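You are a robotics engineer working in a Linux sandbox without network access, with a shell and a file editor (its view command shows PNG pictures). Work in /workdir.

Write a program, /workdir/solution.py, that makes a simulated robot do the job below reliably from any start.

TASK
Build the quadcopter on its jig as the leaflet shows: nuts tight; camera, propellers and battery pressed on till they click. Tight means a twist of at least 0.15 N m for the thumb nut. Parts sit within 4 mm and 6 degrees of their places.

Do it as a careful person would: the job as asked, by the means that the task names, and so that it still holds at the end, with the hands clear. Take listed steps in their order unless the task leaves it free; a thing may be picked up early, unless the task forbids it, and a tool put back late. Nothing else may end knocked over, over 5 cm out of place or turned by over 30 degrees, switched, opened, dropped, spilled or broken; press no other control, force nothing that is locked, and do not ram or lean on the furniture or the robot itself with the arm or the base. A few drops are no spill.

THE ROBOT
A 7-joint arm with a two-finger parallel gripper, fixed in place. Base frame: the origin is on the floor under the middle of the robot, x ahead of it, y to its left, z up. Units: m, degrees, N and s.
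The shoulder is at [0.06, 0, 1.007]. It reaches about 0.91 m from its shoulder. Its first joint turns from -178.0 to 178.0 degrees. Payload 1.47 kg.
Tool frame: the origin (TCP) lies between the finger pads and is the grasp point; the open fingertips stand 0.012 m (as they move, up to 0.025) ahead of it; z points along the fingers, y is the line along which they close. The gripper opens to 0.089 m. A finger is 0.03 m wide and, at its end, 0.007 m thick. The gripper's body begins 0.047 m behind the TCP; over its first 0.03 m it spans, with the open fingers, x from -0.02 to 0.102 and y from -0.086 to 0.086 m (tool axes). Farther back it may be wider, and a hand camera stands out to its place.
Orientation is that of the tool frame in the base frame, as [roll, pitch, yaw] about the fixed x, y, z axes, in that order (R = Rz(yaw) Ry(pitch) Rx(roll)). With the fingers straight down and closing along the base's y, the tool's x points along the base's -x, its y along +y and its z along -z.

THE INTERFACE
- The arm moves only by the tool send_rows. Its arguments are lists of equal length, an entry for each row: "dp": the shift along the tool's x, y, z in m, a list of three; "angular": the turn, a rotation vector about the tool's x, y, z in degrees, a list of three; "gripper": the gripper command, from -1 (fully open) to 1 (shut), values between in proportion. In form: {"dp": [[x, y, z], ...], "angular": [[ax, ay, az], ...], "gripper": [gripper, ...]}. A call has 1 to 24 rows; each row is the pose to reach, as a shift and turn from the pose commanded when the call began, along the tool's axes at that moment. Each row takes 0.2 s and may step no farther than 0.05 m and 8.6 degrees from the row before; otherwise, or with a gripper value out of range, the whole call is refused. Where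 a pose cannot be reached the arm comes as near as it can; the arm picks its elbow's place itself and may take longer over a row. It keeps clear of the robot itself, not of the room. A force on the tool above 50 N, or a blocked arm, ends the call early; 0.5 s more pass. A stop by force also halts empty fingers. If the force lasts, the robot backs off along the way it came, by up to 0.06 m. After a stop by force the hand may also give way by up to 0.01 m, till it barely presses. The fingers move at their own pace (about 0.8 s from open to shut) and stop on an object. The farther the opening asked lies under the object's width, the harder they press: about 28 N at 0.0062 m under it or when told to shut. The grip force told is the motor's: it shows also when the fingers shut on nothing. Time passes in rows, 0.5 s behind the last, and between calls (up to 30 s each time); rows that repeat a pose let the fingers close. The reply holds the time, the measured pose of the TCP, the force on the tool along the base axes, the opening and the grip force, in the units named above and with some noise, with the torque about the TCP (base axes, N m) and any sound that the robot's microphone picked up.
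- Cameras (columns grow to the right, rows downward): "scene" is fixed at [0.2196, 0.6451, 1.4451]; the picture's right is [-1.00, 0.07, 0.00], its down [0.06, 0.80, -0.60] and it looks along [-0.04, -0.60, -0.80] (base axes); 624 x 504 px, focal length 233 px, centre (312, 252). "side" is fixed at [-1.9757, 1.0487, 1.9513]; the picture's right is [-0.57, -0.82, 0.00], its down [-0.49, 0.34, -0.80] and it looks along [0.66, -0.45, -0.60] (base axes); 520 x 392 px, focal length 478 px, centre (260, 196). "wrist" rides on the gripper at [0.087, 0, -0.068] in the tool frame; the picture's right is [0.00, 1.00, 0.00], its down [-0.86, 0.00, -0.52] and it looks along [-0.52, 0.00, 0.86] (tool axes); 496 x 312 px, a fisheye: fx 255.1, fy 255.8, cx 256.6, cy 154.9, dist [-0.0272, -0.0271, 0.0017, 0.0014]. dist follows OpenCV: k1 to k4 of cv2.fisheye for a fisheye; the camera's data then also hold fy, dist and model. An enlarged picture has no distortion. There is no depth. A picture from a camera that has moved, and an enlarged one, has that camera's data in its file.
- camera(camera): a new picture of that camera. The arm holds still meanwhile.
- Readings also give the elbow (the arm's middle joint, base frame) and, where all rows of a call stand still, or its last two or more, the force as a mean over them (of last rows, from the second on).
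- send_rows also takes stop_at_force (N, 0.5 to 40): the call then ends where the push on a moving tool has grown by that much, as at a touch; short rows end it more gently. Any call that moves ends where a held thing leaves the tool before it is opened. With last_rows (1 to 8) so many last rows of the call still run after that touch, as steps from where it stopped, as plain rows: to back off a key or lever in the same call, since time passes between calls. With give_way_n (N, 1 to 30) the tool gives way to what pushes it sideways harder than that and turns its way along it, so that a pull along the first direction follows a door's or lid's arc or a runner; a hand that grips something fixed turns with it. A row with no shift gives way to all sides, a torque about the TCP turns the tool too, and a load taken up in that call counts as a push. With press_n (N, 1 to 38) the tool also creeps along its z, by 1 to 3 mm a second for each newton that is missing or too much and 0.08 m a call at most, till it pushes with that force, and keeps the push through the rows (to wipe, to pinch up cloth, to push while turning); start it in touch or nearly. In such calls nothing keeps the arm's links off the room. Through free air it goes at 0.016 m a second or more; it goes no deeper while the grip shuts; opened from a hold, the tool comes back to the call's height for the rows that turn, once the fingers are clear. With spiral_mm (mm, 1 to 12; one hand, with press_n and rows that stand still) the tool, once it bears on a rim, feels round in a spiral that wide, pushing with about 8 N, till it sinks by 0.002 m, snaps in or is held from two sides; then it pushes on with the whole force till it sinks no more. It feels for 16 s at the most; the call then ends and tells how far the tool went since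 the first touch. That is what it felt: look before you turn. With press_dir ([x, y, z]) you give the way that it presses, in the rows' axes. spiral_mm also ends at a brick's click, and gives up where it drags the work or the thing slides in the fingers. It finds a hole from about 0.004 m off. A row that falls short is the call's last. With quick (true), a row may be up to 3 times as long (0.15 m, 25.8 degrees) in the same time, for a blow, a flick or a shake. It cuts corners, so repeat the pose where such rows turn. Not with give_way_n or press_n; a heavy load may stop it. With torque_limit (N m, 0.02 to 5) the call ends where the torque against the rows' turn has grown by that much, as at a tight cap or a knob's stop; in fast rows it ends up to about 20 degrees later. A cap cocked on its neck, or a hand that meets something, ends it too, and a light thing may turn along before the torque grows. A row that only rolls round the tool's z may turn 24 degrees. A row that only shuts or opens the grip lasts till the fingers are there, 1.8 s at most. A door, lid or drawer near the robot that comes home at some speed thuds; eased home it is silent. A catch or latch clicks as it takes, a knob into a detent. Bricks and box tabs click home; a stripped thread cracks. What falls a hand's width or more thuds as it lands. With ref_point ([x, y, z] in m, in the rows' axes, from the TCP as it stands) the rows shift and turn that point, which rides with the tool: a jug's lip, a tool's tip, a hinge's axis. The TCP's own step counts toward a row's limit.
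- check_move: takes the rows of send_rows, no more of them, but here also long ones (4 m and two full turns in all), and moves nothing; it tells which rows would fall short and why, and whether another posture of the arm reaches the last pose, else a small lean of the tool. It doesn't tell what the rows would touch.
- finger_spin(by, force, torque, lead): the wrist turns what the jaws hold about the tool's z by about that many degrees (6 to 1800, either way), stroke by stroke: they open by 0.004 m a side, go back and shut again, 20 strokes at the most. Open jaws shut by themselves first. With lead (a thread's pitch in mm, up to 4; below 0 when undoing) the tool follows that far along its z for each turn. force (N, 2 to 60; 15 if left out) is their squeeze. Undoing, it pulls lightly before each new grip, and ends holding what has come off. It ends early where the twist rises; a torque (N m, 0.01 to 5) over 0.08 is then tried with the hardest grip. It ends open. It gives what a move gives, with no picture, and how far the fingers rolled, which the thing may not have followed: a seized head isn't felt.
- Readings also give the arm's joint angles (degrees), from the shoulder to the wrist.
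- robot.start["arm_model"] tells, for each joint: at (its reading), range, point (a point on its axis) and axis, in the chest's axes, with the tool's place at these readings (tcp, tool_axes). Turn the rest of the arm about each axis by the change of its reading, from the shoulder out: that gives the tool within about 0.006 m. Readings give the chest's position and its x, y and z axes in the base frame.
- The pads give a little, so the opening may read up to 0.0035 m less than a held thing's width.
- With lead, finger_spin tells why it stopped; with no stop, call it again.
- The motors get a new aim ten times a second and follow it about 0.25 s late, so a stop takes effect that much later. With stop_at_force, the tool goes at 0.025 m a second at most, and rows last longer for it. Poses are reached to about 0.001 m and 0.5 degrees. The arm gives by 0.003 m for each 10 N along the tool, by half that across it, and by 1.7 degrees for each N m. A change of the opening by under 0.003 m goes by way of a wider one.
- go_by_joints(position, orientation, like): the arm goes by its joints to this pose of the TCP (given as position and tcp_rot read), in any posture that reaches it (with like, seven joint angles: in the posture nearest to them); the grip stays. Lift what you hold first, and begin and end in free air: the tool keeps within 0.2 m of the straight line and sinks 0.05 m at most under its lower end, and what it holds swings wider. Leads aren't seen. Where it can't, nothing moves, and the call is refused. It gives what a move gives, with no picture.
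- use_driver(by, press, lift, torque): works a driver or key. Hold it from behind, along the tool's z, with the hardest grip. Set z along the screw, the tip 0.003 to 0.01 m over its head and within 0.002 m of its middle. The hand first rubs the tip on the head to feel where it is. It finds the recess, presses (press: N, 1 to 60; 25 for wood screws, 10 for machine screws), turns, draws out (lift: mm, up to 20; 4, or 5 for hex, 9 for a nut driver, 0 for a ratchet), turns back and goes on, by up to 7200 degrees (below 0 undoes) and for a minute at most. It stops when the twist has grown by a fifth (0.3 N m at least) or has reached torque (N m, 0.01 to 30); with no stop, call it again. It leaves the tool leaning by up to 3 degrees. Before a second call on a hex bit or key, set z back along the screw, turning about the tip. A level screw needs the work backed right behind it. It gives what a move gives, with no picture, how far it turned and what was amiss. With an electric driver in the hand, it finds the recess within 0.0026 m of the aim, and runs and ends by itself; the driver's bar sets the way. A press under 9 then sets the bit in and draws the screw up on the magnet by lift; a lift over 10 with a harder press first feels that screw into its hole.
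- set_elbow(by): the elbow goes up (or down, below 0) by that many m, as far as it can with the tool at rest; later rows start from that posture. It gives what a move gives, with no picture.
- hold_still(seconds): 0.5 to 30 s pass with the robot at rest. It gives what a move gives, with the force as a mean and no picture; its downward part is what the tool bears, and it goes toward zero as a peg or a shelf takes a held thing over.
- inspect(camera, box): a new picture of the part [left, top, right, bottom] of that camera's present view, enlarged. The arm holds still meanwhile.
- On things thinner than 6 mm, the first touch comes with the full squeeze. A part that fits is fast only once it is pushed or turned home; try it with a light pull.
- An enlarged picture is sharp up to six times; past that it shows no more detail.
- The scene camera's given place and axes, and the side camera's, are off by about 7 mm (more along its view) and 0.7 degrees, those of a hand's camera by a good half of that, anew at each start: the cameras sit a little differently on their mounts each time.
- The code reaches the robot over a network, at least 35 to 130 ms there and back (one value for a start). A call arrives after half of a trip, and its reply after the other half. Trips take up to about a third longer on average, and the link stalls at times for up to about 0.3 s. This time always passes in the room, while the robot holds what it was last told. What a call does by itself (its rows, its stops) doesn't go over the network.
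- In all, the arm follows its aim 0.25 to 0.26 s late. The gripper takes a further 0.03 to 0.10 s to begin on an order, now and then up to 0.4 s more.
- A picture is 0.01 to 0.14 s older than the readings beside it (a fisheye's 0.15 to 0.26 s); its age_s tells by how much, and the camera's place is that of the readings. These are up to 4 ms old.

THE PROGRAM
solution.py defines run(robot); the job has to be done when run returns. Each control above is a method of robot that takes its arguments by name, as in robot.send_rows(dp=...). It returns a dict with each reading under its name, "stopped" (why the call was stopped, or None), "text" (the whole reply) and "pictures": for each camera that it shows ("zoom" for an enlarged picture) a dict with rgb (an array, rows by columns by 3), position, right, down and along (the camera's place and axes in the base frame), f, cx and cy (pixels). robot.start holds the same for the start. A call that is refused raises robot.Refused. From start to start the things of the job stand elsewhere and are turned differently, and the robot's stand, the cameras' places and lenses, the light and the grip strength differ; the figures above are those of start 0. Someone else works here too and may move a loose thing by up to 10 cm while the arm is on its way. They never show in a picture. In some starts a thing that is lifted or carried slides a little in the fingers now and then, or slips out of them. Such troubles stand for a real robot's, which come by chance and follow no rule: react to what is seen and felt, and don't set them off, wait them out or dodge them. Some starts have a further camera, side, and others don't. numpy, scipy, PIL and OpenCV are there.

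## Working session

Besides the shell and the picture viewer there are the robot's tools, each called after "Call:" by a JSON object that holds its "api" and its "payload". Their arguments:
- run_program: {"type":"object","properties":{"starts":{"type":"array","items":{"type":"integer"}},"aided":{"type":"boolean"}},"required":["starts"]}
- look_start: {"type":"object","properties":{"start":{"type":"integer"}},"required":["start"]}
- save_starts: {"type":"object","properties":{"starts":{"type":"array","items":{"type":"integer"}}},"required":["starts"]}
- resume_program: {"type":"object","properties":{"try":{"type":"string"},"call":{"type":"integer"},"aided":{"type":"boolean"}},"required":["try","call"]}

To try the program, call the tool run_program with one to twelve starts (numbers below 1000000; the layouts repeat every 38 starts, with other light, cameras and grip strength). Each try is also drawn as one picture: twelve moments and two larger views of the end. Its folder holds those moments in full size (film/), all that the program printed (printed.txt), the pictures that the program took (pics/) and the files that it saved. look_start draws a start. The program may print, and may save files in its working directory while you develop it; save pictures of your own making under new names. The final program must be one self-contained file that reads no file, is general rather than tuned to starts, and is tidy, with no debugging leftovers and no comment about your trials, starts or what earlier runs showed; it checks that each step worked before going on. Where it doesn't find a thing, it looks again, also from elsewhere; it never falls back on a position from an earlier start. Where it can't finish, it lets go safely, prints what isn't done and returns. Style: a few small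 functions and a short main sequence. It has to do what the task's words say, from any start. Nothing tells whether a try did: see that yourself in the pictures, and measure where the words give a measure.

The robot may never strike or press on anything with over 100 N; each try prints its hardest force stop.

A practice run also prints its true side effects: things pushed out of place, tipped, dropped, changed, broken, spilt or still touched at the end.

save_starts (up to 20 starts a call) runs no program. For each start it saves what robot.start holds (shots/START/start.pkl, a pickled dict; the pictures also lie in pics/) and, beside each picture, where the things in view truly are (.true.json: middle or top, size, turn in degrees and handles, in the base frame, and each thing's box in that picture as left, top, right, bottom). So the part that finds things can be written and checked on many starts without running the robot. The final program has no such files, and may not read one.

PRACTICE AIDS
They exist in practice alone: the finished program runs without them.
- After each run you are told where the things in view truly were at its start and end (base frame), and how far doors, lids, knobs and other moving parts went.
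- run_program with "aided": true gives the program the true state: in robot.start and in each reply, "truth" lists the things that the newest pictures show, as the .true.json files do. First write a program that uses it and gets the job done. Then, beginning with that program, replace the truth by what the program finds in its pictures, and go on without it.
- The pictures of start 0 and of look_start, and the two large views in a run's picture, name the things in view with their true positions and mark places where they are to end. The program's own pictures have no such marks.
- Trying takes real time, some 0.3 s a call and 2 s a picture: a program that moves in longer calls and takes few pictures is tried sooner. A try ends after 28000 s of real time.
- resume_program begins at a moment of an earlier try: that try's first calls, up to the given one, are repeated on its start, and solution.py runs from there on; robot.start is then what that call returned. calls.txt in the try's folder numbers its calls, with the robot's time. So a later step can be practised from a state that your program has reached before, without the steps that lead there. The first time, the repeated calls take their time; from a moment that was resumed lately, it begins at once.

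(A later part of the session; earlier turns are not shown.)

View /workdir/runs/028_start28/film.png

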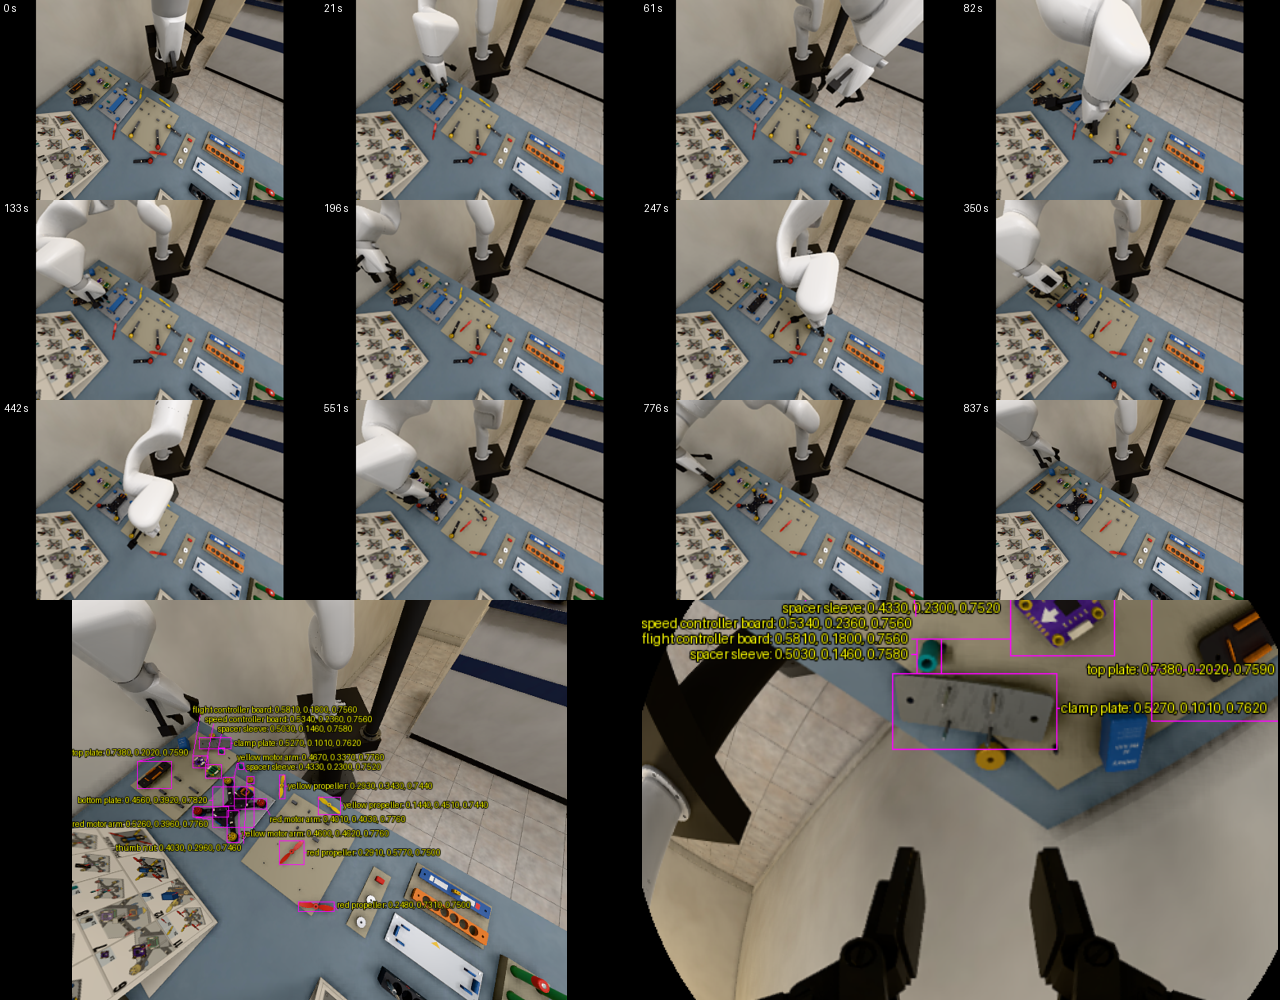

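View /workdir/runs/028_start29/film.png

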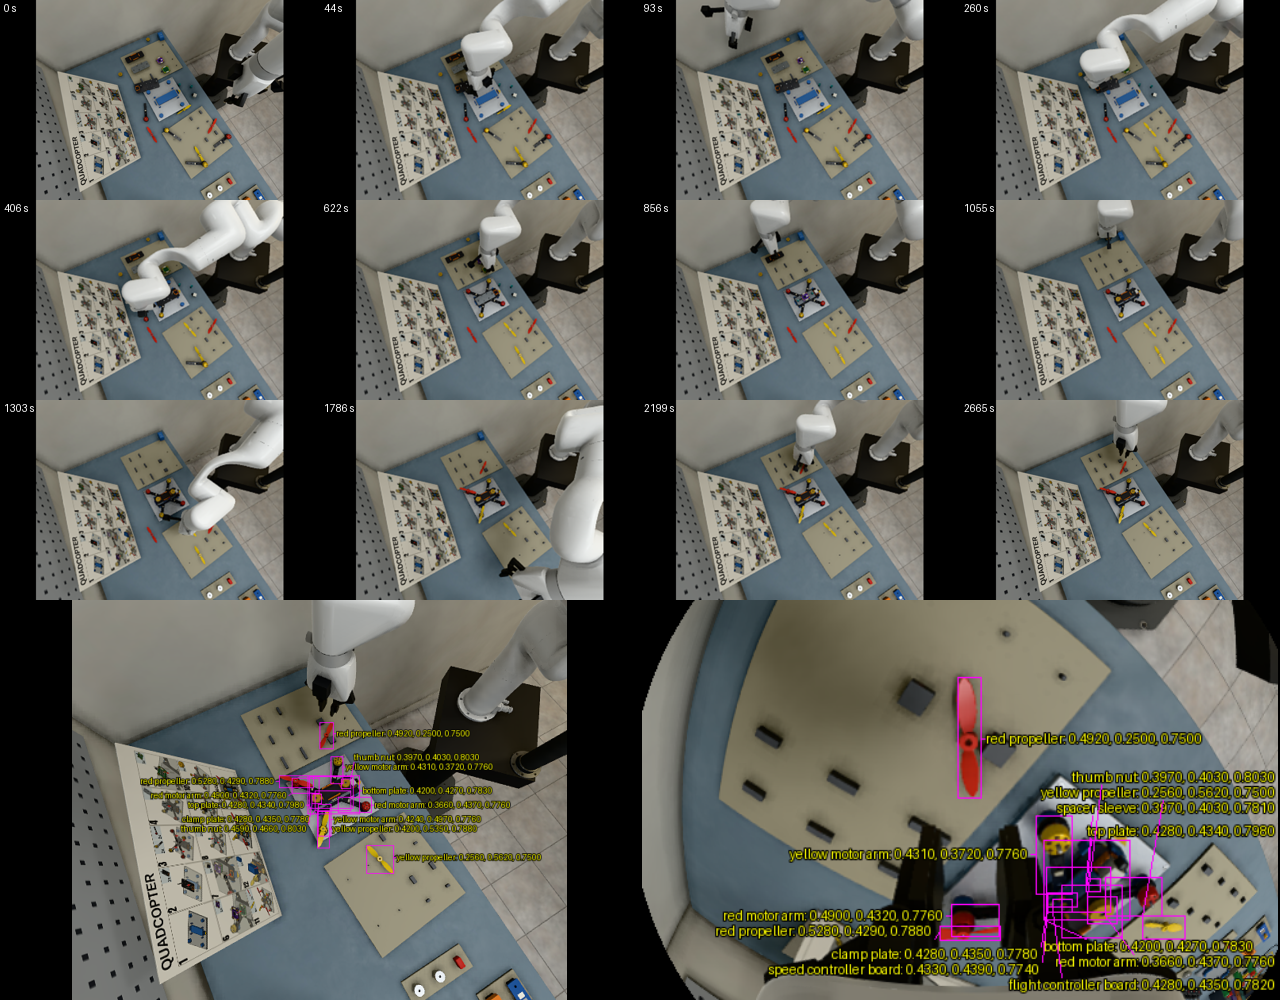

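View /workdir/runs/028_start31/film.png

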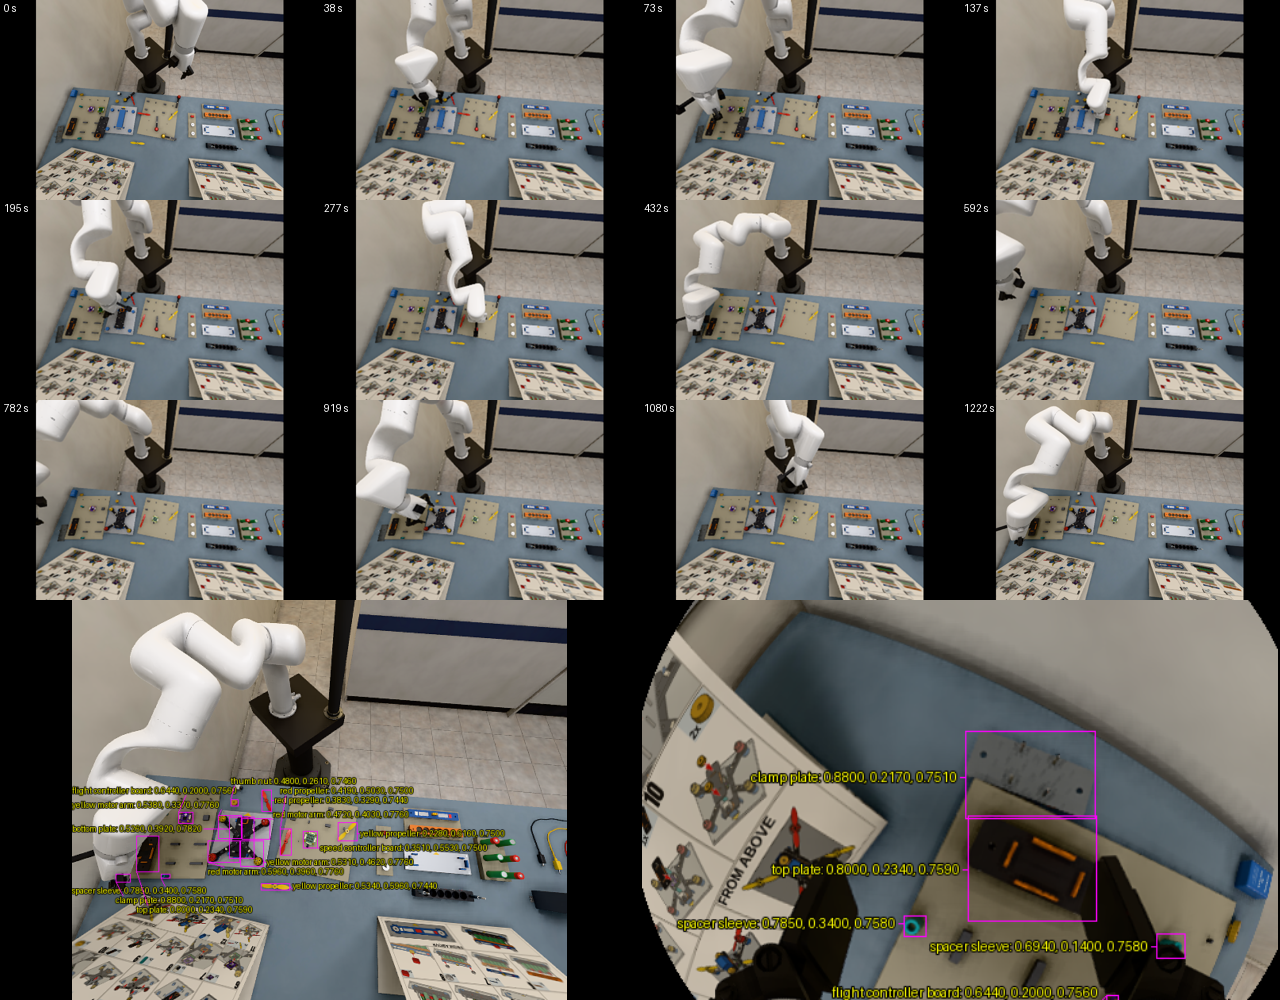

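View /workdir/runs/028_start36/film.png

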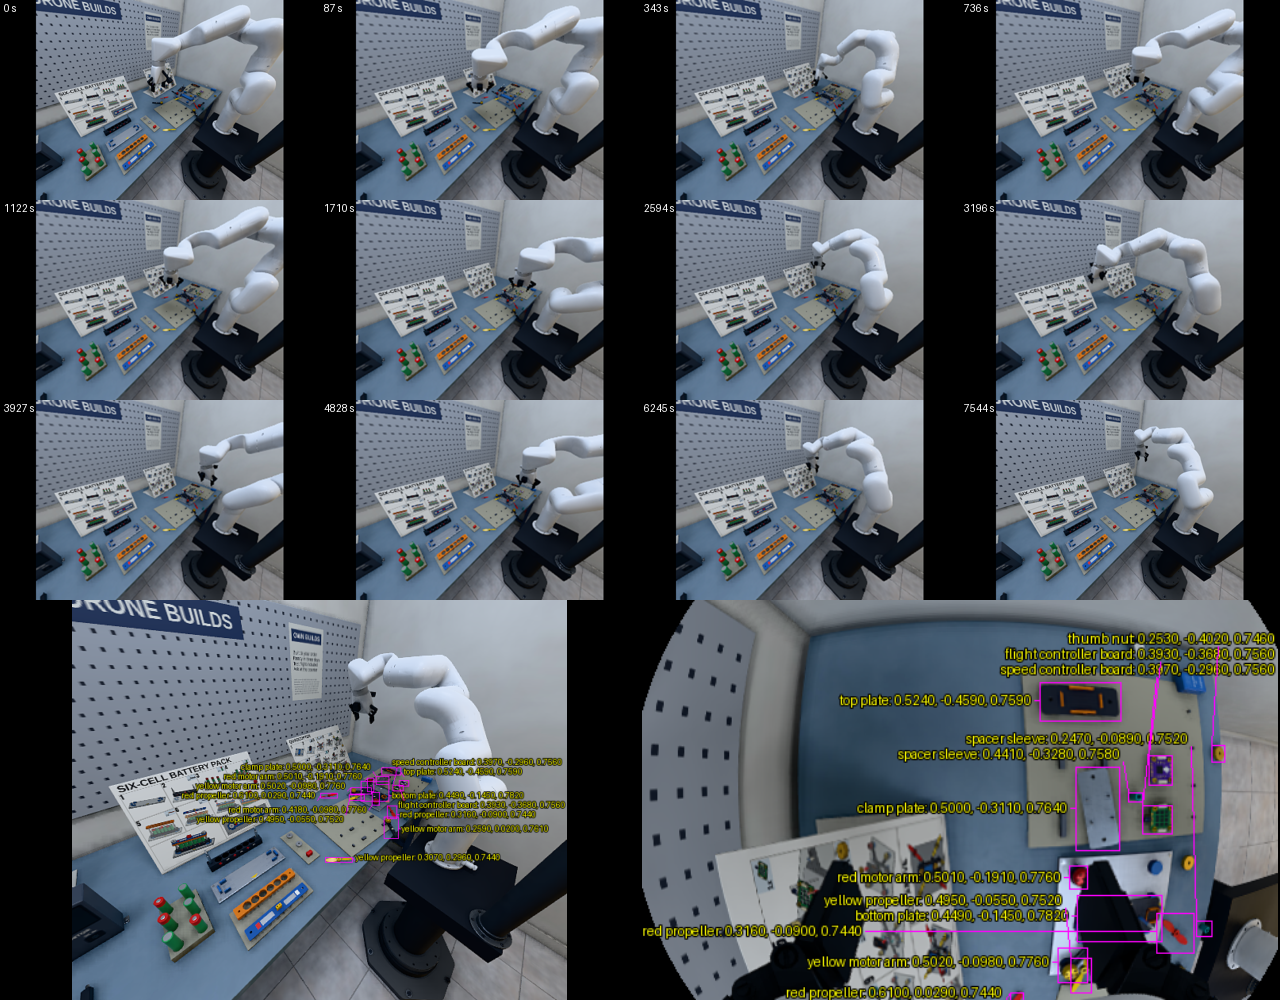

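```bash
cd /workdir; wc -l src/*; cat src/c_arm.py
```

```text
   218 src/a_geom.py
   174 src/b_parts.py
   305 src/c_arm.py
   267 src/d_vision.py
   323 src/e_bench.py
   189 src/f_grips.py
   425 src/g_hands.py
   180 src/h_job.py
  2081 total


# ---------------------------------------------------------------- the arm and the room it has

SHOULDER = np.array([60.0, 0.0, 1007.0])
HAND_CAMERA = from_axes((0, 1, 0), (-0.856, 0, -0.517), (-0.517, 0, 0.856), (86.7, 0, -68.4))
FULL_OPEN = 89.0
NOTHING = np.zeros((0, 3))
# For both ends of a way: by what share the hand draws back toward the middle of the bench, and straightens up.
SHARES = (0, 0), (0.15, 0), (0.15, 0.4), (0.3, 0), (0.3, 0.7), (0.6, 0), (0.6, 1), (1, 1)
DRAW_BACKS = sorted(itertools.product(SHARES, repeat=2), key=np.sum) + [((0, 1), last) for last in SHARES]


class Trouble(Exception):
    """A step did not work out."""


def tip_reach(opening):
    """How far the fingertips stand ahead of the TCP; they swing on 55 mm links."""
    return np.sqrt(55 ** 2 - (opening / 2 - 9) ** 2) - 30


def finger_boxes(opening):
    """The fingers and their links as (x0, x1, y0, y1, z0, z1) in the tool frame."""
    y, z = opening / 2, tip_reach(opening)
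    one = [(-16, 16, y, y + 7, z - 15, z), (-16, 16, y, y + 13, z - 43, z - 15),
           (-20, 20, y, y + 19, z - 55, z - 43), (-20, 20, y, y + 38, -77, z - 55)]
    return one + [(x0, x1, -y1, -y0, z0, z1) for x0, x1, y0, y1, z0, z1 in one]


BODY_BOXES = [(-22, 22, -60, 60, -77, -47), (-38, 38, -60, 60, -135, -77), (70, 103, -18, 18, -105, -55),
              (-70, -38, -22, 22, -135, -85), (-50, 50, -50, 50, -185, -135), (-75, 75, -75, 75, -300, -185)]


def box_points(boxes, step):
    """Points on the leading faces and the long edges of boxes."""
    points = []
    for x0, x1, y0, y1, z0, z1 in boxes:
        def span(a, b, gap):
            return np.linspace(a, b, int((b - a) / gap) + 2)
        points += itertools.product(span(x0, x1, step), span(y0, y1, step), [z1])
        points += itertools.product((x0, x1), (y0, y1), span(z0, z1, 2 * step))
    return np.array(points)


@functools.lru_cache(64)
def finger_points(opening):
    boxes = finger_boxes(opening)
    return np.vstack([box_points(boxes[::4], 3.6), box_points(boxes[1::4] + boxes[2::4] + boxes[3::4], 8)])


BODY_POINTS = np.vstack([box_points(BODY_BOXES[:4], 14), box_points(BODY_BOXES[4:], 80)])


def finger_solids(opening):
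    return [Solid("hand", list(itertools.product(b[:2], b[2:4], b[4:]))) for b in finger_boxes(opening)]


def posture(T):
    """For tool poses, with the elbow up: whether they can be reached, the arm's stretch and its last joint.
    The tool may come in line with the forearm only at the far end of its reach, leaning straight outward."""
    z = T[..., :3, 2]
    flange = T[..., :3, 3] - 246.8 * z - SHOULDER
    forearm = out = unit(flange * [1, 1, 0])
    side = np.cross(UP, out)
    outward = (np.sum(flange * out, -1) > 600) & (np.abs(np.sum(z * side, -1)) < 0.1)
    for _ in range(4):
        ahead = unit(np.where(outward[..., None], np.cross(z, side), forearm - z * np.sum(forearm * z, -1, keepdims=True)))
        wrist = flange - 76 * ahead
        stretch = np.linalg.norm(wrist, axis=-1)
        bend = np.arccos(np.clip((351.2 ** 2 + stretch ** 2 - 297.7 ** 2) / (702.4 * stretch), -1, 1))
        rise = (np.arcsin(wrist[..., 2] / stretch) - bend - 0.2225)[..., None]
        forearm = unit(wrist * [1, 1, 0]) * np.cos(rise) + UP * np.sin(rise)
    roll = np.degrees(np.arctan2(-np.sum(ahead * T[..., :3, 1], -1), np.sum(ahead * T[..., :3, 0], -1)))
    bent = (np.sum(forearm * z, -1) < 0.975) & (np.sum(ahead * out, -1) > 0.2)
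    unfolded = (stretch > 150) & (np.linalg.norm(flange, axis=-1) > 220)
    return (stretch < 640) & unfolded & (bent | outward), stretch, roll


def pointing_down(heading, lean=(0, 0, 0)):
    """The tool turned so that its camera stands out toward heading, then leaned by a rotation vector."""
    return pose(turn=lean) @ pose(turn=np.multiply.outer(heading, UP)) @ FLIP


def heading_and_lean(T):
    axis = np.cross(-UP, T[:3, 2])
    lean = unit(axis) * math.degrees(math.atan2(np.linalg.norm(axis), -T[2, 2]))
    return bearing((pose(turn=-lean) @ T)[:3, 0]), lean


def between(A, B, step=45.0, extra_turn=0, turn_step=7.5):
    """Poses from A (left out) to B, near enough to each other to be rows."""
    (h0, lean0), (h1, lean1) = heading_and_lean(A), heading_and_lean(B)
    turn = wrap(h1 - h0) + extra_turn
    count = max(np.linalg.norm(B[:3, 3] - A[:3, 3]) / step, math.hypot(turn, np.linalg.norm(lean1 - lean0)) / turn_step)
    t = np.linspace(0, 1, int(count) + 2)[1:]
    poses = pointing_down(h0 + turn * t, lean0 + np.outer(t, lean1 - lean0))
    return list(shifted(poses, A[:3, 3] + np.outer(t, B[:3, 3] - A[:3, 3])))


class Relief:
    """The height of whatever stands in the room, on a millimetre grid that starts at the frame's origin."""

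    def __init__(self, frame, heights):
        self.frame, self.heights, self.into = frame, heights, inv(frame)

    def cells(self, local):
        index = (local[..., :2] + 0.5).astype(np.int32)
        return tuple(np.clip(index[..., k], 0, self.heights.shape[k] - 1) for k in (0, 1))

    def with_things(self, things):
        heights = self.heights.copy()
        for thing in things:
            for area, top in solid_tops(thing.shape, (self.into @ thing.T).tobytes(), heights.shape):
                np.maximum(heights[area], top, out=heights[area])
        return Relief(self.frame, heights)

    def widened(self, by):
        return Relief(self.frame, cv2.dilate(self.heights, cv2.getStructuringElement(cv2.MORPH_ELLIPSE, (2 * by + 1,) * 2)))

    def under(self, points):
        return self.heights[self.cells(carry(self.into, points))] + self.frame[2, 3]

    def gap(self, poses, points):
        """The least height of the points over the relief, for each pose."""
        placed = carry((self.into @ poses).astype(np.float32), points.astype(np.float32))
        return (placed[..., 2] - self.heights[self.cells(placed)]).min(-1)


class Room:
    """A relief with a narrow and a wide margin, and the middle of the bench top."""

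    def __init__(self, relief, middle):
        self.near, self.wide, self.middle = relief.widened(1), relief.widened(10), middle

    def way_over(self, A, B, extra_turn, points):
        """Poses from A to B, lifted on ramps wherever the points would come too low; None if something tall is in the way."""
        poses = np.array([A, *between(A, B, 14, extra_turn, 2.5)])
        needs, every = np.maximum(9 - self.wide.gap(poses, points), 0), np.arange(len(poses))
        some = np.union1d(every[::3], every[-1:])
        lifts = (needs - 7 * np.maximum(np.abs(some[:, None] - every) - 4, 0)).max(1)
        return list(shifted(poses[some], np.outer(lifts, UP))) if needs.max() < 80 else None


@functools.lru_cache(96)
def solid_tops(shape, placement, size):
    """The grid area and the top surface of each of a shape's solids."""
    T, tops = np.frombuffer(placement).reshape(4, 4), []
    for solid in shape.solids:
        corners, planes = carry(T, solid.corners), solid.planes @ inv(T)
        low, high = (np.clip(c[:2], 0, size).astype(int) for c in (corners.min(0), corners.max(0) + 2))
        x, y = np.ogrid[low[0]:high[0], low[1]:high[1]]
        top, bottom = corners[:, 2].max(), corners[:, 2].min()
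        for a, b, c, d in planes:
            level = (0.3 * math.hypot(a, b) - d - a * x - b * y) / (c if abs(c) > 1e-6 else 1e-6)
            top, bottom = (np.minimum(top, level), bottom) if c > -1e-6 else (top, np.maximum(bottom, level))
        tops.append((np.s_[low[0]:high[0], low[1]:high[1]], np.where(top >= bottom, top, -999).astype(np.float32)))
    return tops


class Arm:
    """The robot's controls in millimetres and base-frame poses."""

    def __init__(self, robot):
        self.robot, self.lens = robot, robot.start["pictures"]["wrist"]
        self.grip, self.clicked, self.stuck = -1.0, False, False
        self.note(robot.start)
        self.mount = inv(self.T) @ camera_pose(self.lens)

    def note(self, reply, aim=None):
        """Take in a reply. Readings scatter about the commanded pose, so that is followed by a running average."""
        self.reply = reply
        self.T = pose(np.array(reply["position"]) * 1000,
                      Rotation.from_euler("xyz", reply["tcp_rot"], degrees=True).as_rotvec(degrees=True))
        self.opening, self.force = reply["opening"] * 1000, np.array(reply["ft_force"])
        self.squeeze = reply["grip_force"]
        self.joints, self.wrist, self.twist = reply["joint angles"], reply["joint angles"][6], reply["moment"][2]
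        for sound in re.findall("snap|click|pop", " ".join(re.findall("heard: (.*)", reply["text"]))):
            self.clicked = sound != "pop"
        if aim is None or reply["stopped"] or distance(aim, self.T) > 2.5 or angle_between(aim, self.T) > 1.5:
            self.aim, self.doubt = self.T, 1.0
        elif aim is not self.aim:
            doubt = self.doubt + 0.08 + (distance(aim, self.aim) / 150) ** 2
            self.doubt, off = doubt / (1 + doubt), inv(aim) @ self.T
            self.aim = aim @ pose(self.doubt * off[:3, 3], min(self.doubt, 0.5) * turn_of(off))
        return reply["stopped"]

    def rows(self, poses, **options):
        """Send up to 24 poses as rows, and tell why the call stopped early, if it did."""
        steps = inv(self.aim) @ np.array(poses)
        reply = self.robot.send_rows(dp=(steps[:, :3, 3] / 1000).round(6).tolist(), angular=turn_of(steps).round(4).tolist(),
                                     gripper=[self.grip] * len(steps), **options)
        return self.note(reply, poses[-1])

    def relax(self):
        """Give way to what pushes and twists the tool, by as much as the arm is bent by it."""
        if np.linalg.norm(self.force) > 2:
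            self.line(shifted(turned(self.aim, 1.7 * self.twist), self.force / (6.7, 6.7, 3.3)))

    def roll(self, by, step, **options):
        """Turn about the fingers' axis, clockwise as seen along them."""
        angles = np.linspace(0, by, int(abs(by) / step) + 2)[1:]
        reply = self.robot.send_rows(dp=[[0, 0, 0]] * len(angles), angular=np.outer(angles, UP).round(3).tolist(),
                                     gripper=[self.grip] * len(angles), **options)
        return self.note(reply, None if options else self.aim @ at(yaw=by))

    def follow(self, poses, rest=0, **options):
        poses = list(poses) + [poses[-1]] * rest
        while poses:
            poses = between(self.aim, poses[0], 48)[:-1] + poses
            stopped = self.rows(poses[:22], **options)
            miss = distance(self.T, poses[:22][-1])
            poses = poses[22:]
            if stopped or miss > 15:
                return stopped or "out of reach"
        return None

    def line(self, T, step=45.0, rest=0, **options):
        return self.follow(between(self.aim, T, step), rest, **options)

    def creep(self, T, stages=3, **options):
        """Go to a near pose in several calls, each of which takes out some of what the arm is off by."""
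        for left in range(stages, 0, -1):
            stopped = self.line(shifted(T, (self.aim - T)[:3, 3] * (left - 1) / left), step=4, **options)
            if stopped:
                return stopped
        return None

    def aim_fingers(self, opening):
        self.grip = float(np.clip(1 - 2 * opening / FULL_OPEN, -1, 1))

    def fingers(self, opening):
        self.aim_fingers(opening)
        self.rows([self.aim] * 2)

    def route(self, goal, room, load=NOTHING, opening=None):
        """A low, free way to the goal, drawing back toward the middle of the bench if need be: its rise and its rest,
        on which the fingers may go to a new opening. None without one."""
        fingers = [finger_points(round(width))[::2] for width in np.linspace(self.opening, opening or self.opening, 3)]
        before, after, points = (np.vstack([BODY_POINTS, load[::2], *some]) for some in (fingers[:1], fingers[2:], fingers))

        def drawn_back(T, inward, straighten):
            heading, lean = heading_and_lean(T)
            nearer = T[:3, 3] + (room.middle - T[:3, 3]) * [inward, inward, 0]
            T = shifted(pointing_down(heading, lean * (1 - straighten)), nearer)
            return shifted(T, UP * max(0, room.middle[2] + (40 if len(load) else 58) - carry(T, points)[:, 2].min()))

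        for (first, last), extra in itertools.product(DRAW_BACKS, (0, -360, 360)):
            way = room.way_over(drawn_back(self.T, *first), drawn_back(goal, *last), extra, points)
            if way:
                rise, rest = between(self.T, way[0]), [T for pair in zip(way, [*way[1:], goal]) for T in between(*pair, 48, 0, 8)]
                fine, stretch, rolls = posture(np.array(rise + rest))
                rolls = np.unwrap(rolls, period=360)
                rolls += 360 * round((self.wrist - rolls[0]) / 360)
                if (np.abs(rolls).max() < max(186, abs(rolls[0]) + 3) and stretch.max() < 645
                        and (fine | (stretch > 600))[2:].all()
                        and (not first[0] or room.near.gap(np.array(between(self.T, way[0], 6, 0, 2)), before).min() > -1)
                        and (not last[0] or room.near.gap(np.array(between(way[-1], goal, 6, 0, 2)), after).min() > -1)):
                    return rise, rest
        return None

    def travel(self, goal, room, load=NOTHING, opening=None):
        """Go to the goal over whatever is in the way; the fingers change their opening only once they are clear."""
        if self.stuck or abs(self.joints[0]) > (160 if len(load) else 135) or abs(self.joints[4]) > 125:
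            self.line(shifted(self.T, 110 * UP))
            self.unfold(shifted(pointing_down(bearing(room.middle - SHOULDER)), room.middle + 330 * UP))
        way = self.route(goal, room, load, opening)
        if not way:
            raise Trouble("there is no free way for the arm")
        rise, rest = way
        if opening:
            if abs(opening - self.opening) > 3 and distance(rise[-1], self.T) > 2:
                self.follow(rise)
            self.aim_fingers(opening)
            rise = rise[-1:]
        stopped = self.follow(rise + rest, rest=2)
        self.stuck = stopped == "out of reach"
        if stopped:
            raise Trouble(f"the arm did not get to its goal: {stopped}")
        elbow, wrist = np.array(self.reply["elbow"]) * 1000 - SHOULDER, carry(self.T, (0, 0, -247)) - SHOULDER
        if abs(np.cross(unit(wrist * [1, 1, 0]), elbow)[2]) > 110 and abs(posture(self.T)[2]) < 165:
            self.note(self.robot.set_elbow(by=0.3))
            self.line(goal, rest=2)

    def unfold(self, goal):
        """Go to a goal high over the bench, and take the posture with the elbow up there."""
        self.stuck = False
        self.line(shifted(self.T, goal[:3, 3] - self.T[:3, 3]))
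        like = [bearing(goal[:3, 3] - SHOULDER), -15, 0, 115, 0, 75, posture(goal)[2]]
        self.note(self.robot.go_by_joints(position=(goal[:3, 3] / 1000).tolist(), like=np.array(like).tolist(),
                                          orientation=Rotation.from_matrix(goal[:3, :3]).as_euler("xyz", degrees=True).tolist()))
        self.line(goal, rest=2)

    def picture(self, points):
        """An enlarged picture from the hand camera that takes in these points, as far as it sees them."""
        seen = carry(inv(self.T @ self.mount), points)
        seen = seen[:, :2] / np.maximum(seen[:, 2:], 10)
        middle, half = (seen.min(0) + seen.max(0)) / 2, np.ptp(seen, axis=0).max() / 2
        lens = self.lens
        matrix = np.array([[lens["f"], 0, lens["cx"]], [0, lens["fy"], lens["cy"]], [0, 0, 1]])
        corners = middle + half * np.array([[[-1, -1], [-1, 1], [1, -1], [1, 1.0]]])
        u, v = cv2.fisheye.distortPoints(corners, matrix, np.array(lens["dist"]))[0].T
        rows, columns = lens["rgb"].shape[:2]
        box = np.clip([u[:2].max(), v[::2].max(), u[2:].min() + 1, v[1::2].min() + 1], 0, [columns, rows] * 2)
        return self.robot.inspect(camera="wrist", box=[int(b) for b in box])["pictures"]["zoom"]
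```

```bash
cd /workdir; cat src/e_bench.py
```

```text
# ---------------------------------------------------------------- what lies on the bench

LEVEL = (20, 20, 20, 0.01, 0.01, 20)
FLAT = (20, 20, 0.3, 0.01, 0.01, 20)
SEATED = (2, 2, 0.8, 0.1, 0.1, 3)
FREE = (5, 5, 3, 8, 8, 20)
CLEAR_FIT, FAIR_FIT, POOR_FIT = 0.77, 0.64, 0.52
GRID = at(-520, -800), (900, 1400)


def on_plane(view, pixels, height):
    rays = view.rays(pixels)
    return view.eye + rays * ((height - view.eye[2]) / np.minimum(rays[:, 2], -0.05))[:, None]


def grid_points(frame, size, step):
    x, y = np.mgrid[0:size[0]:step, 0:size[1]:step]
    return carry(frame, np.column_stack([x.ravel(), y.ravel(), np.zeros(x.size)])), x.shape


def find_jig(view):
    """The jig's likeliest pose in one picture of the bench, and its score."""
    planes = view.unexplained([])
    pixels = key_pixels(JIG, planes, 1000)
    if len(pixels) < 20:
        return None, 0

    def anywhere_below_the_shoulder(spots):
        return SHOULDER[2] - RANDOM.uniform(220, 320, len(spots))

    poses = [T for _, T in best_guesses(JIG, view, planes, pixels, anywhere_below_the_shoulder, 40000)]
    poses += [T @ at(16, 0, 0, 180) for T in poses]
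    score = functools.partial(likeness, JIG.shape, view=view, planes=planes)
    return max((climb(score, T, JIG.shape.middle, view.eye, 5, (4, 0, 0, 0.6), 14) for T in poses), key=lambda r: r[1])


def find_cards(views, jig):
    """The cards that lie on both sides of the jig: their rectangles best part tan from bench top."""
    best = {}
    for yaw in range(-15, 16, 3):
        frame = jig @ at(z=-2, yaw=yaw) @ at(-350, -550)
        points, size = grid_points(frame, (700, 1100), 3)
        tan, count = np.zeros((2, len(points)), np.float32)
        for view in views:
            cells, shown = view.cells(view.project(points)), view.shows(points)
            tan += shown * (view.planes[COLOURS.index("tan")][cells] / 255 - view.planes[COLOURS.index("table")][cells] / 255)
            count += shown
        for kind, side in itertools.product(CARDS, SIGNS):
            inside = np.pad(np.ones(((kind.shape.high - kind.shape.low)[:2] / 3).round().astype(int), np.float32), 5)
            template = (2 * inside - 1) * (1 - cv2.erode(inside, np.ones((15, 15))))
            fits = cv2.matchTemplate((tan / np.maximum(count, 1)).reshape(size), template, cv2.TM_CCORR)
            fits *= side * np.linspace(-1, 1, fits.shape[1]) > 0
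            x, y = 3 * (np.unravel_index(fits.argmax(), fits.shape) + (np.array(template.shape) - 1) / 2)
            found = fits.max() / np.abs(template).sum(), kind, frame @ at(x, y, -6)
            best[kind, side] = max(best.get((kind, side), found), found, key=lambda b: b[0])
    pair = max(([best[key] for key in zip(CARDS, sides)] for sides in (SIGNS, SIGNS[::-1])), key=lambda p: p[0][0] + p[1][0])
    return [Thing(kind, refine(kind.shape, T, views, FLAT)[0], loose=False) for fit, kind, T in pair if fit > 0.4]


def table_mask(views, frame, things):
    """Which cells of a 2 mm grid show bare bench top, which mostly card, and which may be hidden by known things."""
    points, size = grid_points(frame, GRID[1], 2)
    bare, covered = np.zeros((2, len(points)), bool)
    tan = np.zeros(len(points))
    for view in views:
        cells, shown = view.cells(view.project(points)), view.shows(points)
        table = (view.planes[COLOURS.index("table")] > 100).astype(np.uint8)
        bare |= shown & (cv2.morphologyEx(table, cv2.MORPH_OPEN, np.ones((3, 3)))[cells] > 0)
        tan += shown * (view.planes[COLOURS.index("tan")][cells] - 128.0)
        for thing in things:
            if view.shows(thing.skin).any():
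                covered |= shown & view.mask(thing.shape.solids, thing.T, 3)[cells]
    _, labels, stats, _ = cv2.connectedComponentsWithStats(bare.reshape(size).astype(np.uint8))
    return np.isin(labels, 1 + np.flatnonzero(stats[1:, 4] > 300)), tan.reshape(size) > 0, covered.reshape(size)


def surroundings(views, jig, things):
    """The bench top, a wall just past its edges but for the front one, and all else that stands on it, as a relief."""
    frame = jig @ at(z=-8) @ GRID[0]
    bare, tan, covered = table_mask(views, frame, things)
    outline = cv2.approxPolyDP(cv2.convexHull(cv2.findNonZero(bare.astype(np.uint8))), 2, True)
    top = cv2.fillConvexPoly(np.zeros(bare.shape, np.uint8), outline, 1) > 0
    strange = cv2.morphologyEx((top & ~bare & ~covered).astype(np.uint8), cv2.MORPH_OPEN, np.ones((4, 4)))
    upright = cv2.morphologyEx(strange, cv2.MORPH_OPEN, cv2.getStructuringElement(cv2.MORPH_ELLIPSE, (45, 45)))
    upright = cv2.dilate(upright, np.ones((35, 35))) * strange
    foreign = cv2.morphologyEx((tan & ~covered).astype(np.uint8), cv2.MORPH_OPEN, np.ones((7, 7)))
    foreign = cv2.morphologyEx(foreign, cv2.MORPH_CLOSE, np.ones((21, 21))) * strange
    heights = 30 * strange + 10 * foreign + np.minimum(5 * np.cumsum(upright[::-1], 0)[::-1], 290) * upright
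    last = np.flatnonzero(top.sum(1) > 0.8 * top.sum(1).max())[-1] - 20
    front = (np.arange(len(top))[:, None] > last) & top[last]
    skirting = cv2.dilate(top.astype(np.uint8), np.ones((15, 15))) > 0
    heights = np.where(top, heights, np.where(front | skirting, -200, 1500)).astype(np.float32)
    return Relief(frame, cv2.resize(heights, GRID[1][::-1], interpolation=cv2.INTER_NEAREST))


def print_shown(T, views):
    """Above zero if the views show print on top of a battery in this pose, and below zero if they show that face blank."""
    spots, size = grid_points(T @ at(-20, -11, 24), (40, 22), 0.5)
    total = 0
    for view in views:
        facing = unit(view.eye - spots.mean(0)) @ T[:3, 2]
        if facing > 0.2 and view.shows(spots).mean() > 0.95:
            rgb = view.rgb[view.cells(view.project(spots))].reshape(*size, 3).astype(np.float32)
            detail = cv2.GaussianBlur(rgb[..., 0], (0, 0), 1) - cv2.GaussianBlur(rgb[..., 0], (0, 0), 5)
            total += facing * min(np.percentile(np.abs(detail), 70) / (rgb.mean() + 10) - 0.04, 0.04)
    return total


class Scene:
    """The fixtures and parts that have been found, and the room around them."""

    def __init__(self, jig, views):
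        self.jig = Thing(JIG, jig, loose=False)
        self.things = [self.jig, *find_cards(views, jig)]
        self.table = jig[2, 3] - 8
        self.chart(views)

    def chart(self, views):
        self.backdrop = surroundings(views, self.jig.T, self.things)
        standing = self.backdrop.heights > 35
        self.clear = Relief(self.backdrop.frame, cv2.erode(standing.astype(np.float32), np.ones((21, 21))) * 999
                            + (cv2.dilate(self.backdrop.heights, np.ones((41, 41))) < -100) * np.float32(999))
        self.elbow_room = Relief(self.backdrop.frame,
                                 cv2.distanceTransform(np.uint8(self.backdrop.heights < 120), cv2.DIST_L2, 5))
        self.inland = Relief(self.backdrop.frame, cv2.distanceTransform(np.uint8(self.backdrop.heights > -100), cv2.DIST_L2, 5))
        self.bare = Relief(self.backdrop.frame, np.zeros_like(self.backdrop.heights))
        self.reserve()

    def reserve(self):
        """Chart where the quadcopter will stand, with room for the fingers, and where no part is to be parked."""
        self.finished = [Thing(step.kind, self.jig.T @ ON_JIG @ step.seat, loose=False) for step in STEPS]
        self.workplace = self.bare.with_things(self.finished).widened(18)
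        self.no_parking = self.workplace.widened(16)

    def loose(self, kind=None):
        return [t for t in self.things if t.loose and kind in (None, t.kind)]

    def missing(self, kind):
        return sum(step.kind is kind for step in STEPS) - sum(t.kind is kind for t in self.things)

    def relief(self, *without):
        return self.backdrop.with_things([t for t in self.things if t not in without])

    def ground(self):
        """What a loose part can lie on, without the pins and a little short of the edges."""
        ground = self.bare.with_things([t for t in self.things if not t.loose])
        return Relief(ground.frame, cv2.erode(ground.heights, np.ones((7, 7))))

    def room(self, *without):
        return Room(self.relief(*without), carry(self.jig.T, (20, 0, -8)))

    def forget_clutter(self):
        """Drop the small unexplained spots from the chart: they are loose parts, or their shadows."""
        heights = self.backdrop.heights
        large = cv2.dilate((heights > 35).astype(np.uint8), np.ones((61, 61))) > 0
        heights[(heights == 30) & ~large] = 0

    def avoid(self, points):
        """Keep away from here when parking: something is there that has not been seen."""
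        self.no_parking.heights[self.no_parking.cells(carry(self.no_parking.into, points))] = 999
        self.no_parking = self.no_parking.widened(2)

    def in_the_way(self):
        """The loose parts that lie where the quadcopter or the fingers around it will be, the highest first."""
        things = [t for t in self.loose() if self.workplace.under(t.skin).max() > self.table + 1]
        return sorted(things, key=lambda t: -t.skin[:, 2].mean())

    def neighbours(self, thing, within=40):
        """The other loose parts near this one, the nearest first."""
        gaps = {t: cKDTree(t.skin[:, :2]).query(thing.skin[:, :2])[0].min() for t in self.loose() if t is not thing}
        return sorted((t for t in gaps if gaps[t] < within), key=gaps.get)

    def lying_on(self, thing):
        """A loose part that lies across this one, if there is any."""
        own = self.bare.with_things([thing]).heights
        for other in self.neighbours(thing, 8):
            theirs = self.bare.with_things([other]).heights
            both = (own > 0) & (theirs > 0)
            if both.sum() > 12 and np.median((theirs - own)[both]) > 0:
                return other
        return None

    def burden(self, thing):
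        """How awkward the thing is to get at."""
        return (50 * bool(self.lying_on(thing)) + 10 * len(self.neighbours(thing, 12)) + tilt_of(thing.T)
                + 60 * thing.tries - 300 * (thing in self.in_the_way()))

    def right_way_up(self, thing, T, views):
        """The pose or the one turned over, going by a battery's print or by the sweep of a propeller's blades."""
        kind = thing.kind
        if kind.over is None:
            return T
        if kind is BATTERY:
            return max(T, T @ kind.over, key=lambda P: print_shown(P, views) + 0.002 * P[:3, 2] @ thing.T[:3, 2])
        fits = [refine(kind.shape, P, views, FREE, self.around(thing), reaches=(7, 5, 3, 2, 2)) for P in (T, T @ kind.over)]
        return max(fits, key=lambda fit: fit[1] + 0.02 * fit[0][2, 2])[0]

    def confirm(self, thing, views, view):
        """Whether a last view from close by still shows the thing in its place; if so, it is measured with that view too."""
        T, found = refine(thing.shape, thing.T, [view], (1, 1, 1, 1, 1, 1), self.around(thing), reaches=(8, 5, 3))
        if found < 0.35 or thing.kind.apart(T, thing.T) > 2.5:
            return False
        T, _ = refine(thing.shape, thing.T, [view, *views], FREE, self.around(thing), reaches=(5, 3, 2))
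        thing.T = self.right_way_up(thing, T, [view, *views])
        return angle_between(thing.T, T) < 90

    def seated(self, thing, views, within=2.4):
        """Whether the views show the thing lying flat in the seat where it is thought to be; if so, it is measured there."""
        fit = functools.partial(refine, thing.shape, views=views, others=self.around(thing))
        T, found = fit(thing.T, spread=SEATED, reaches=[r for r in (28, 22, 16, 10, 7, 5, 3, 2) if r < 5 * within])
        rival = max(fit(shifted(thing.T, lift * UP), spread=FREE)[1] for lift in (0, 4))
        if found < max(0.45, rival - 0.12) or thing.kind.apart(T, thing.T) > within:
            return False
        thing.T = shifted(T, (thing.T - T)[:3, 3] * UP)
        return True

    def around(self, thing):
        """What may hide a part of this thing."""
        return [(t.shape.solids, t.T) for t in self.things if t is not thing and t.kind not in CARDS
                and np.linalg.norm(t.middle - thing.middle) < t.shape.radius + thing.shape.radius + 20]

    def settle(self, thing, views, planes, ground, size):
        """Move the thing to where it fits the views best, and tell how well it fits there."""
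        kind, points = thing.kind, thing.shape.skin[::max(len(thing.shape.skin) // 120, 1)]

        def looks(poses):
            return np.mean([likeness(kind.shape, poses, view, planes[view]) for view in views], 0)

        def odds(poses):
            gap = ground.gap(poses, points)
            sunk, afloat = np.clip(-gap - 1, 0, 6), np.maximum(gap - 1, 0)
            return -kind.unrest(poses) - (0.035 if len(views) > 1 else 0.012) * sunk - 0.003 * afloat

        if size:
            thing.T, _ = climb(lambda T: looks(T) + odds(T), thing.T, kind.shape.middle, views[0].eye, size, (2, 3, 3, 2), 11)
        thing.T, found = refine(kind.shape, thing.T, views, FREE, self.around(thing))
        if len(kind.twins) > 2 and 20 < tilt_of(thing.T) < 160:
            thing.T = thing.T @ at(yaw=bearing(thing.T[2]) - 90)
        fits = np.array([looks(thing.T[None])[0], found])
        fit = (np.sum(fits - 0.7 * np.maximum(fits - (0.85, 0.75), 0)) + odds(thing.T[None])[0]) / 1.6
        fit -= min(0.6 * np.mean(self.backdrop.under(thing.skin) > self.table + 35), 0.25)
        if len(views) == 1:
            sight = views[0].eye - thing.middle
            thing.T = shifted(thing.T, sight / sight[2] * np.clip(-ground.gap(thing.T, points) - 0.5, 0, 6))
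        return fit

    @staticmethod
    def views_of(thing, views, least=0.0):
        """Up to three of the views that show the most of this thing."""
        shares = np.array([view.shows(thing.skin).mean() for view in views])
        ranks = shares - [0.02 * np.linalg.norm((thing.middle - view.eye)[:2]) / 100 for view in views]
        return [views[k] for k in np.argsort(-ranks)[:3] if shares[k] >= max(0.8 * shares.max(), least)]

    def search(self, kind, views, ground, least_area=25):
        """The likeliest thing of this kind in what the views leave unexplained, and how well it fits."""
        planes, guessed = {view: view.unexplained(self.things) for view in views}, []
        vivid = {view: cv2.blur(planes[view][COLOURS.index(kind.key)], (25, 25)) + 12.0 for view in views}
        for view in views:
            scale = (view.eye[2] - self.table) / view.f
            pixels = key_pixels(kind, planes[view], kind.shape.radius / scale)
            spots = on_plane(view, pixels, self.table + 8)
            off = [(100 + np.linalg.norm((spots - v.eye)[:, :2], axis=1)) / vivid[v][v.cells(v.project(spots))]
                   + 999 * ~v.shows(spots) for v in views]
            screened = np.max([self.clear.under(on_plane(view, pixels, self.table + z)) for z in (8, 60, 120)], 0)
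            pixels = pixels[(np.argmin(off, 0) == views.index(view)) & (screened < self.table + 1)]
            area = len(pixels) * scale ** 2
            if area > least_area:
                count = int(np.clip(area * 8, 4000, 30000))
                guessed += best_guesses(kind, view, planes[view], pixels, ground.under, count)
        best = None, 0
        for score, T in sorted(guessed, key=lambda g: -g[0])[:7]:
            if score > max(0.3, best[1] - 0.3):
                for other in kind.alike:
                    thing = Thing(kind, T @ other)
                    fit = self.settle(thing, self.views_of(thing, views), planes, ground, 3)
                    best = max(best, (thing, fit), key=lambda b: b[1])
        return best

    def measure(self, thing, views, ground, afresh):
        """Fit a loose part to the views anew, or forget it if they show that it has gone."""
        self.things.remove(thing)
        planes = {view: view.unexplained(self.things) for view in views}
        trials = [Thing(thing.kind, thing.T) for _ in range(2)]
        fits = [(self.settle(t, views, planes, ground, size), t) for t, size in zip(trials, (0, 3))]
        if afresh:
            other, fit = self.search(thing.kind, views, ground)
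            fits += [(fit - 0.002 * np.linalg.norm(other.middle - thing.middle), other)] if other else []
        fit, best = max(fits, key=lambda f: f[0])
        if fit > POOR_FIT:
            thing.T = self.right_way_up(thing, best.T, views)
            self.things.append(thing)

    def discover(self, kind, views, ground, bar):
        """Note one more thing of this kind if the views show it; with none missing, one out of view was moved here."""
        unseen = [t for t in self.loose(kind) if not self.views_of(t, views, 0.75)]
        if not self.missing(kind) and not (unseen and kind.key in HUES and bar == CLEAR_FIT):
            return False
        thing, fit = self.search(kind, views, ground, 25 if self.missing(kind) else 70)
        if fit < bar:
            return False
        if not self.missing(kind):
            moved = min(unseen, key=lambda t: distance(t.T, thing.T))
            if np.linalg.norm(moved.middle - thing.middle) > 130 or self.no_parking.under(thing.middle) > self.table + 1:
                return False
            self.things.remove(moved)
        thing.T = self.right_way_up(thing, thing.T, self.views_of(thing, views))
        self.things.append(thing)
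        return True

    def update(self, views, afresh=None, bars=(CLEAR_FIT, FAIR_FIT)):
        """Measure the loose parts in these views, and look for further ones, the plain cases first."""
        ground = self.ground()
        for thing in sorted(self.loose(), key=lambda t: t is afresh) if views else ():
            seeing = self.views_of(thing, views, 0.5 if thing is afresh else 0.75)
            if seeing:
                self.measure(thing, seeing, ground, thing is afresh)
        for bar, kind in itertools.product(bars, SEARCH_ORDER) if views else ():
            for _ in range(2):
                if not self.discover(kind, views, ground, bar):
                    break
```

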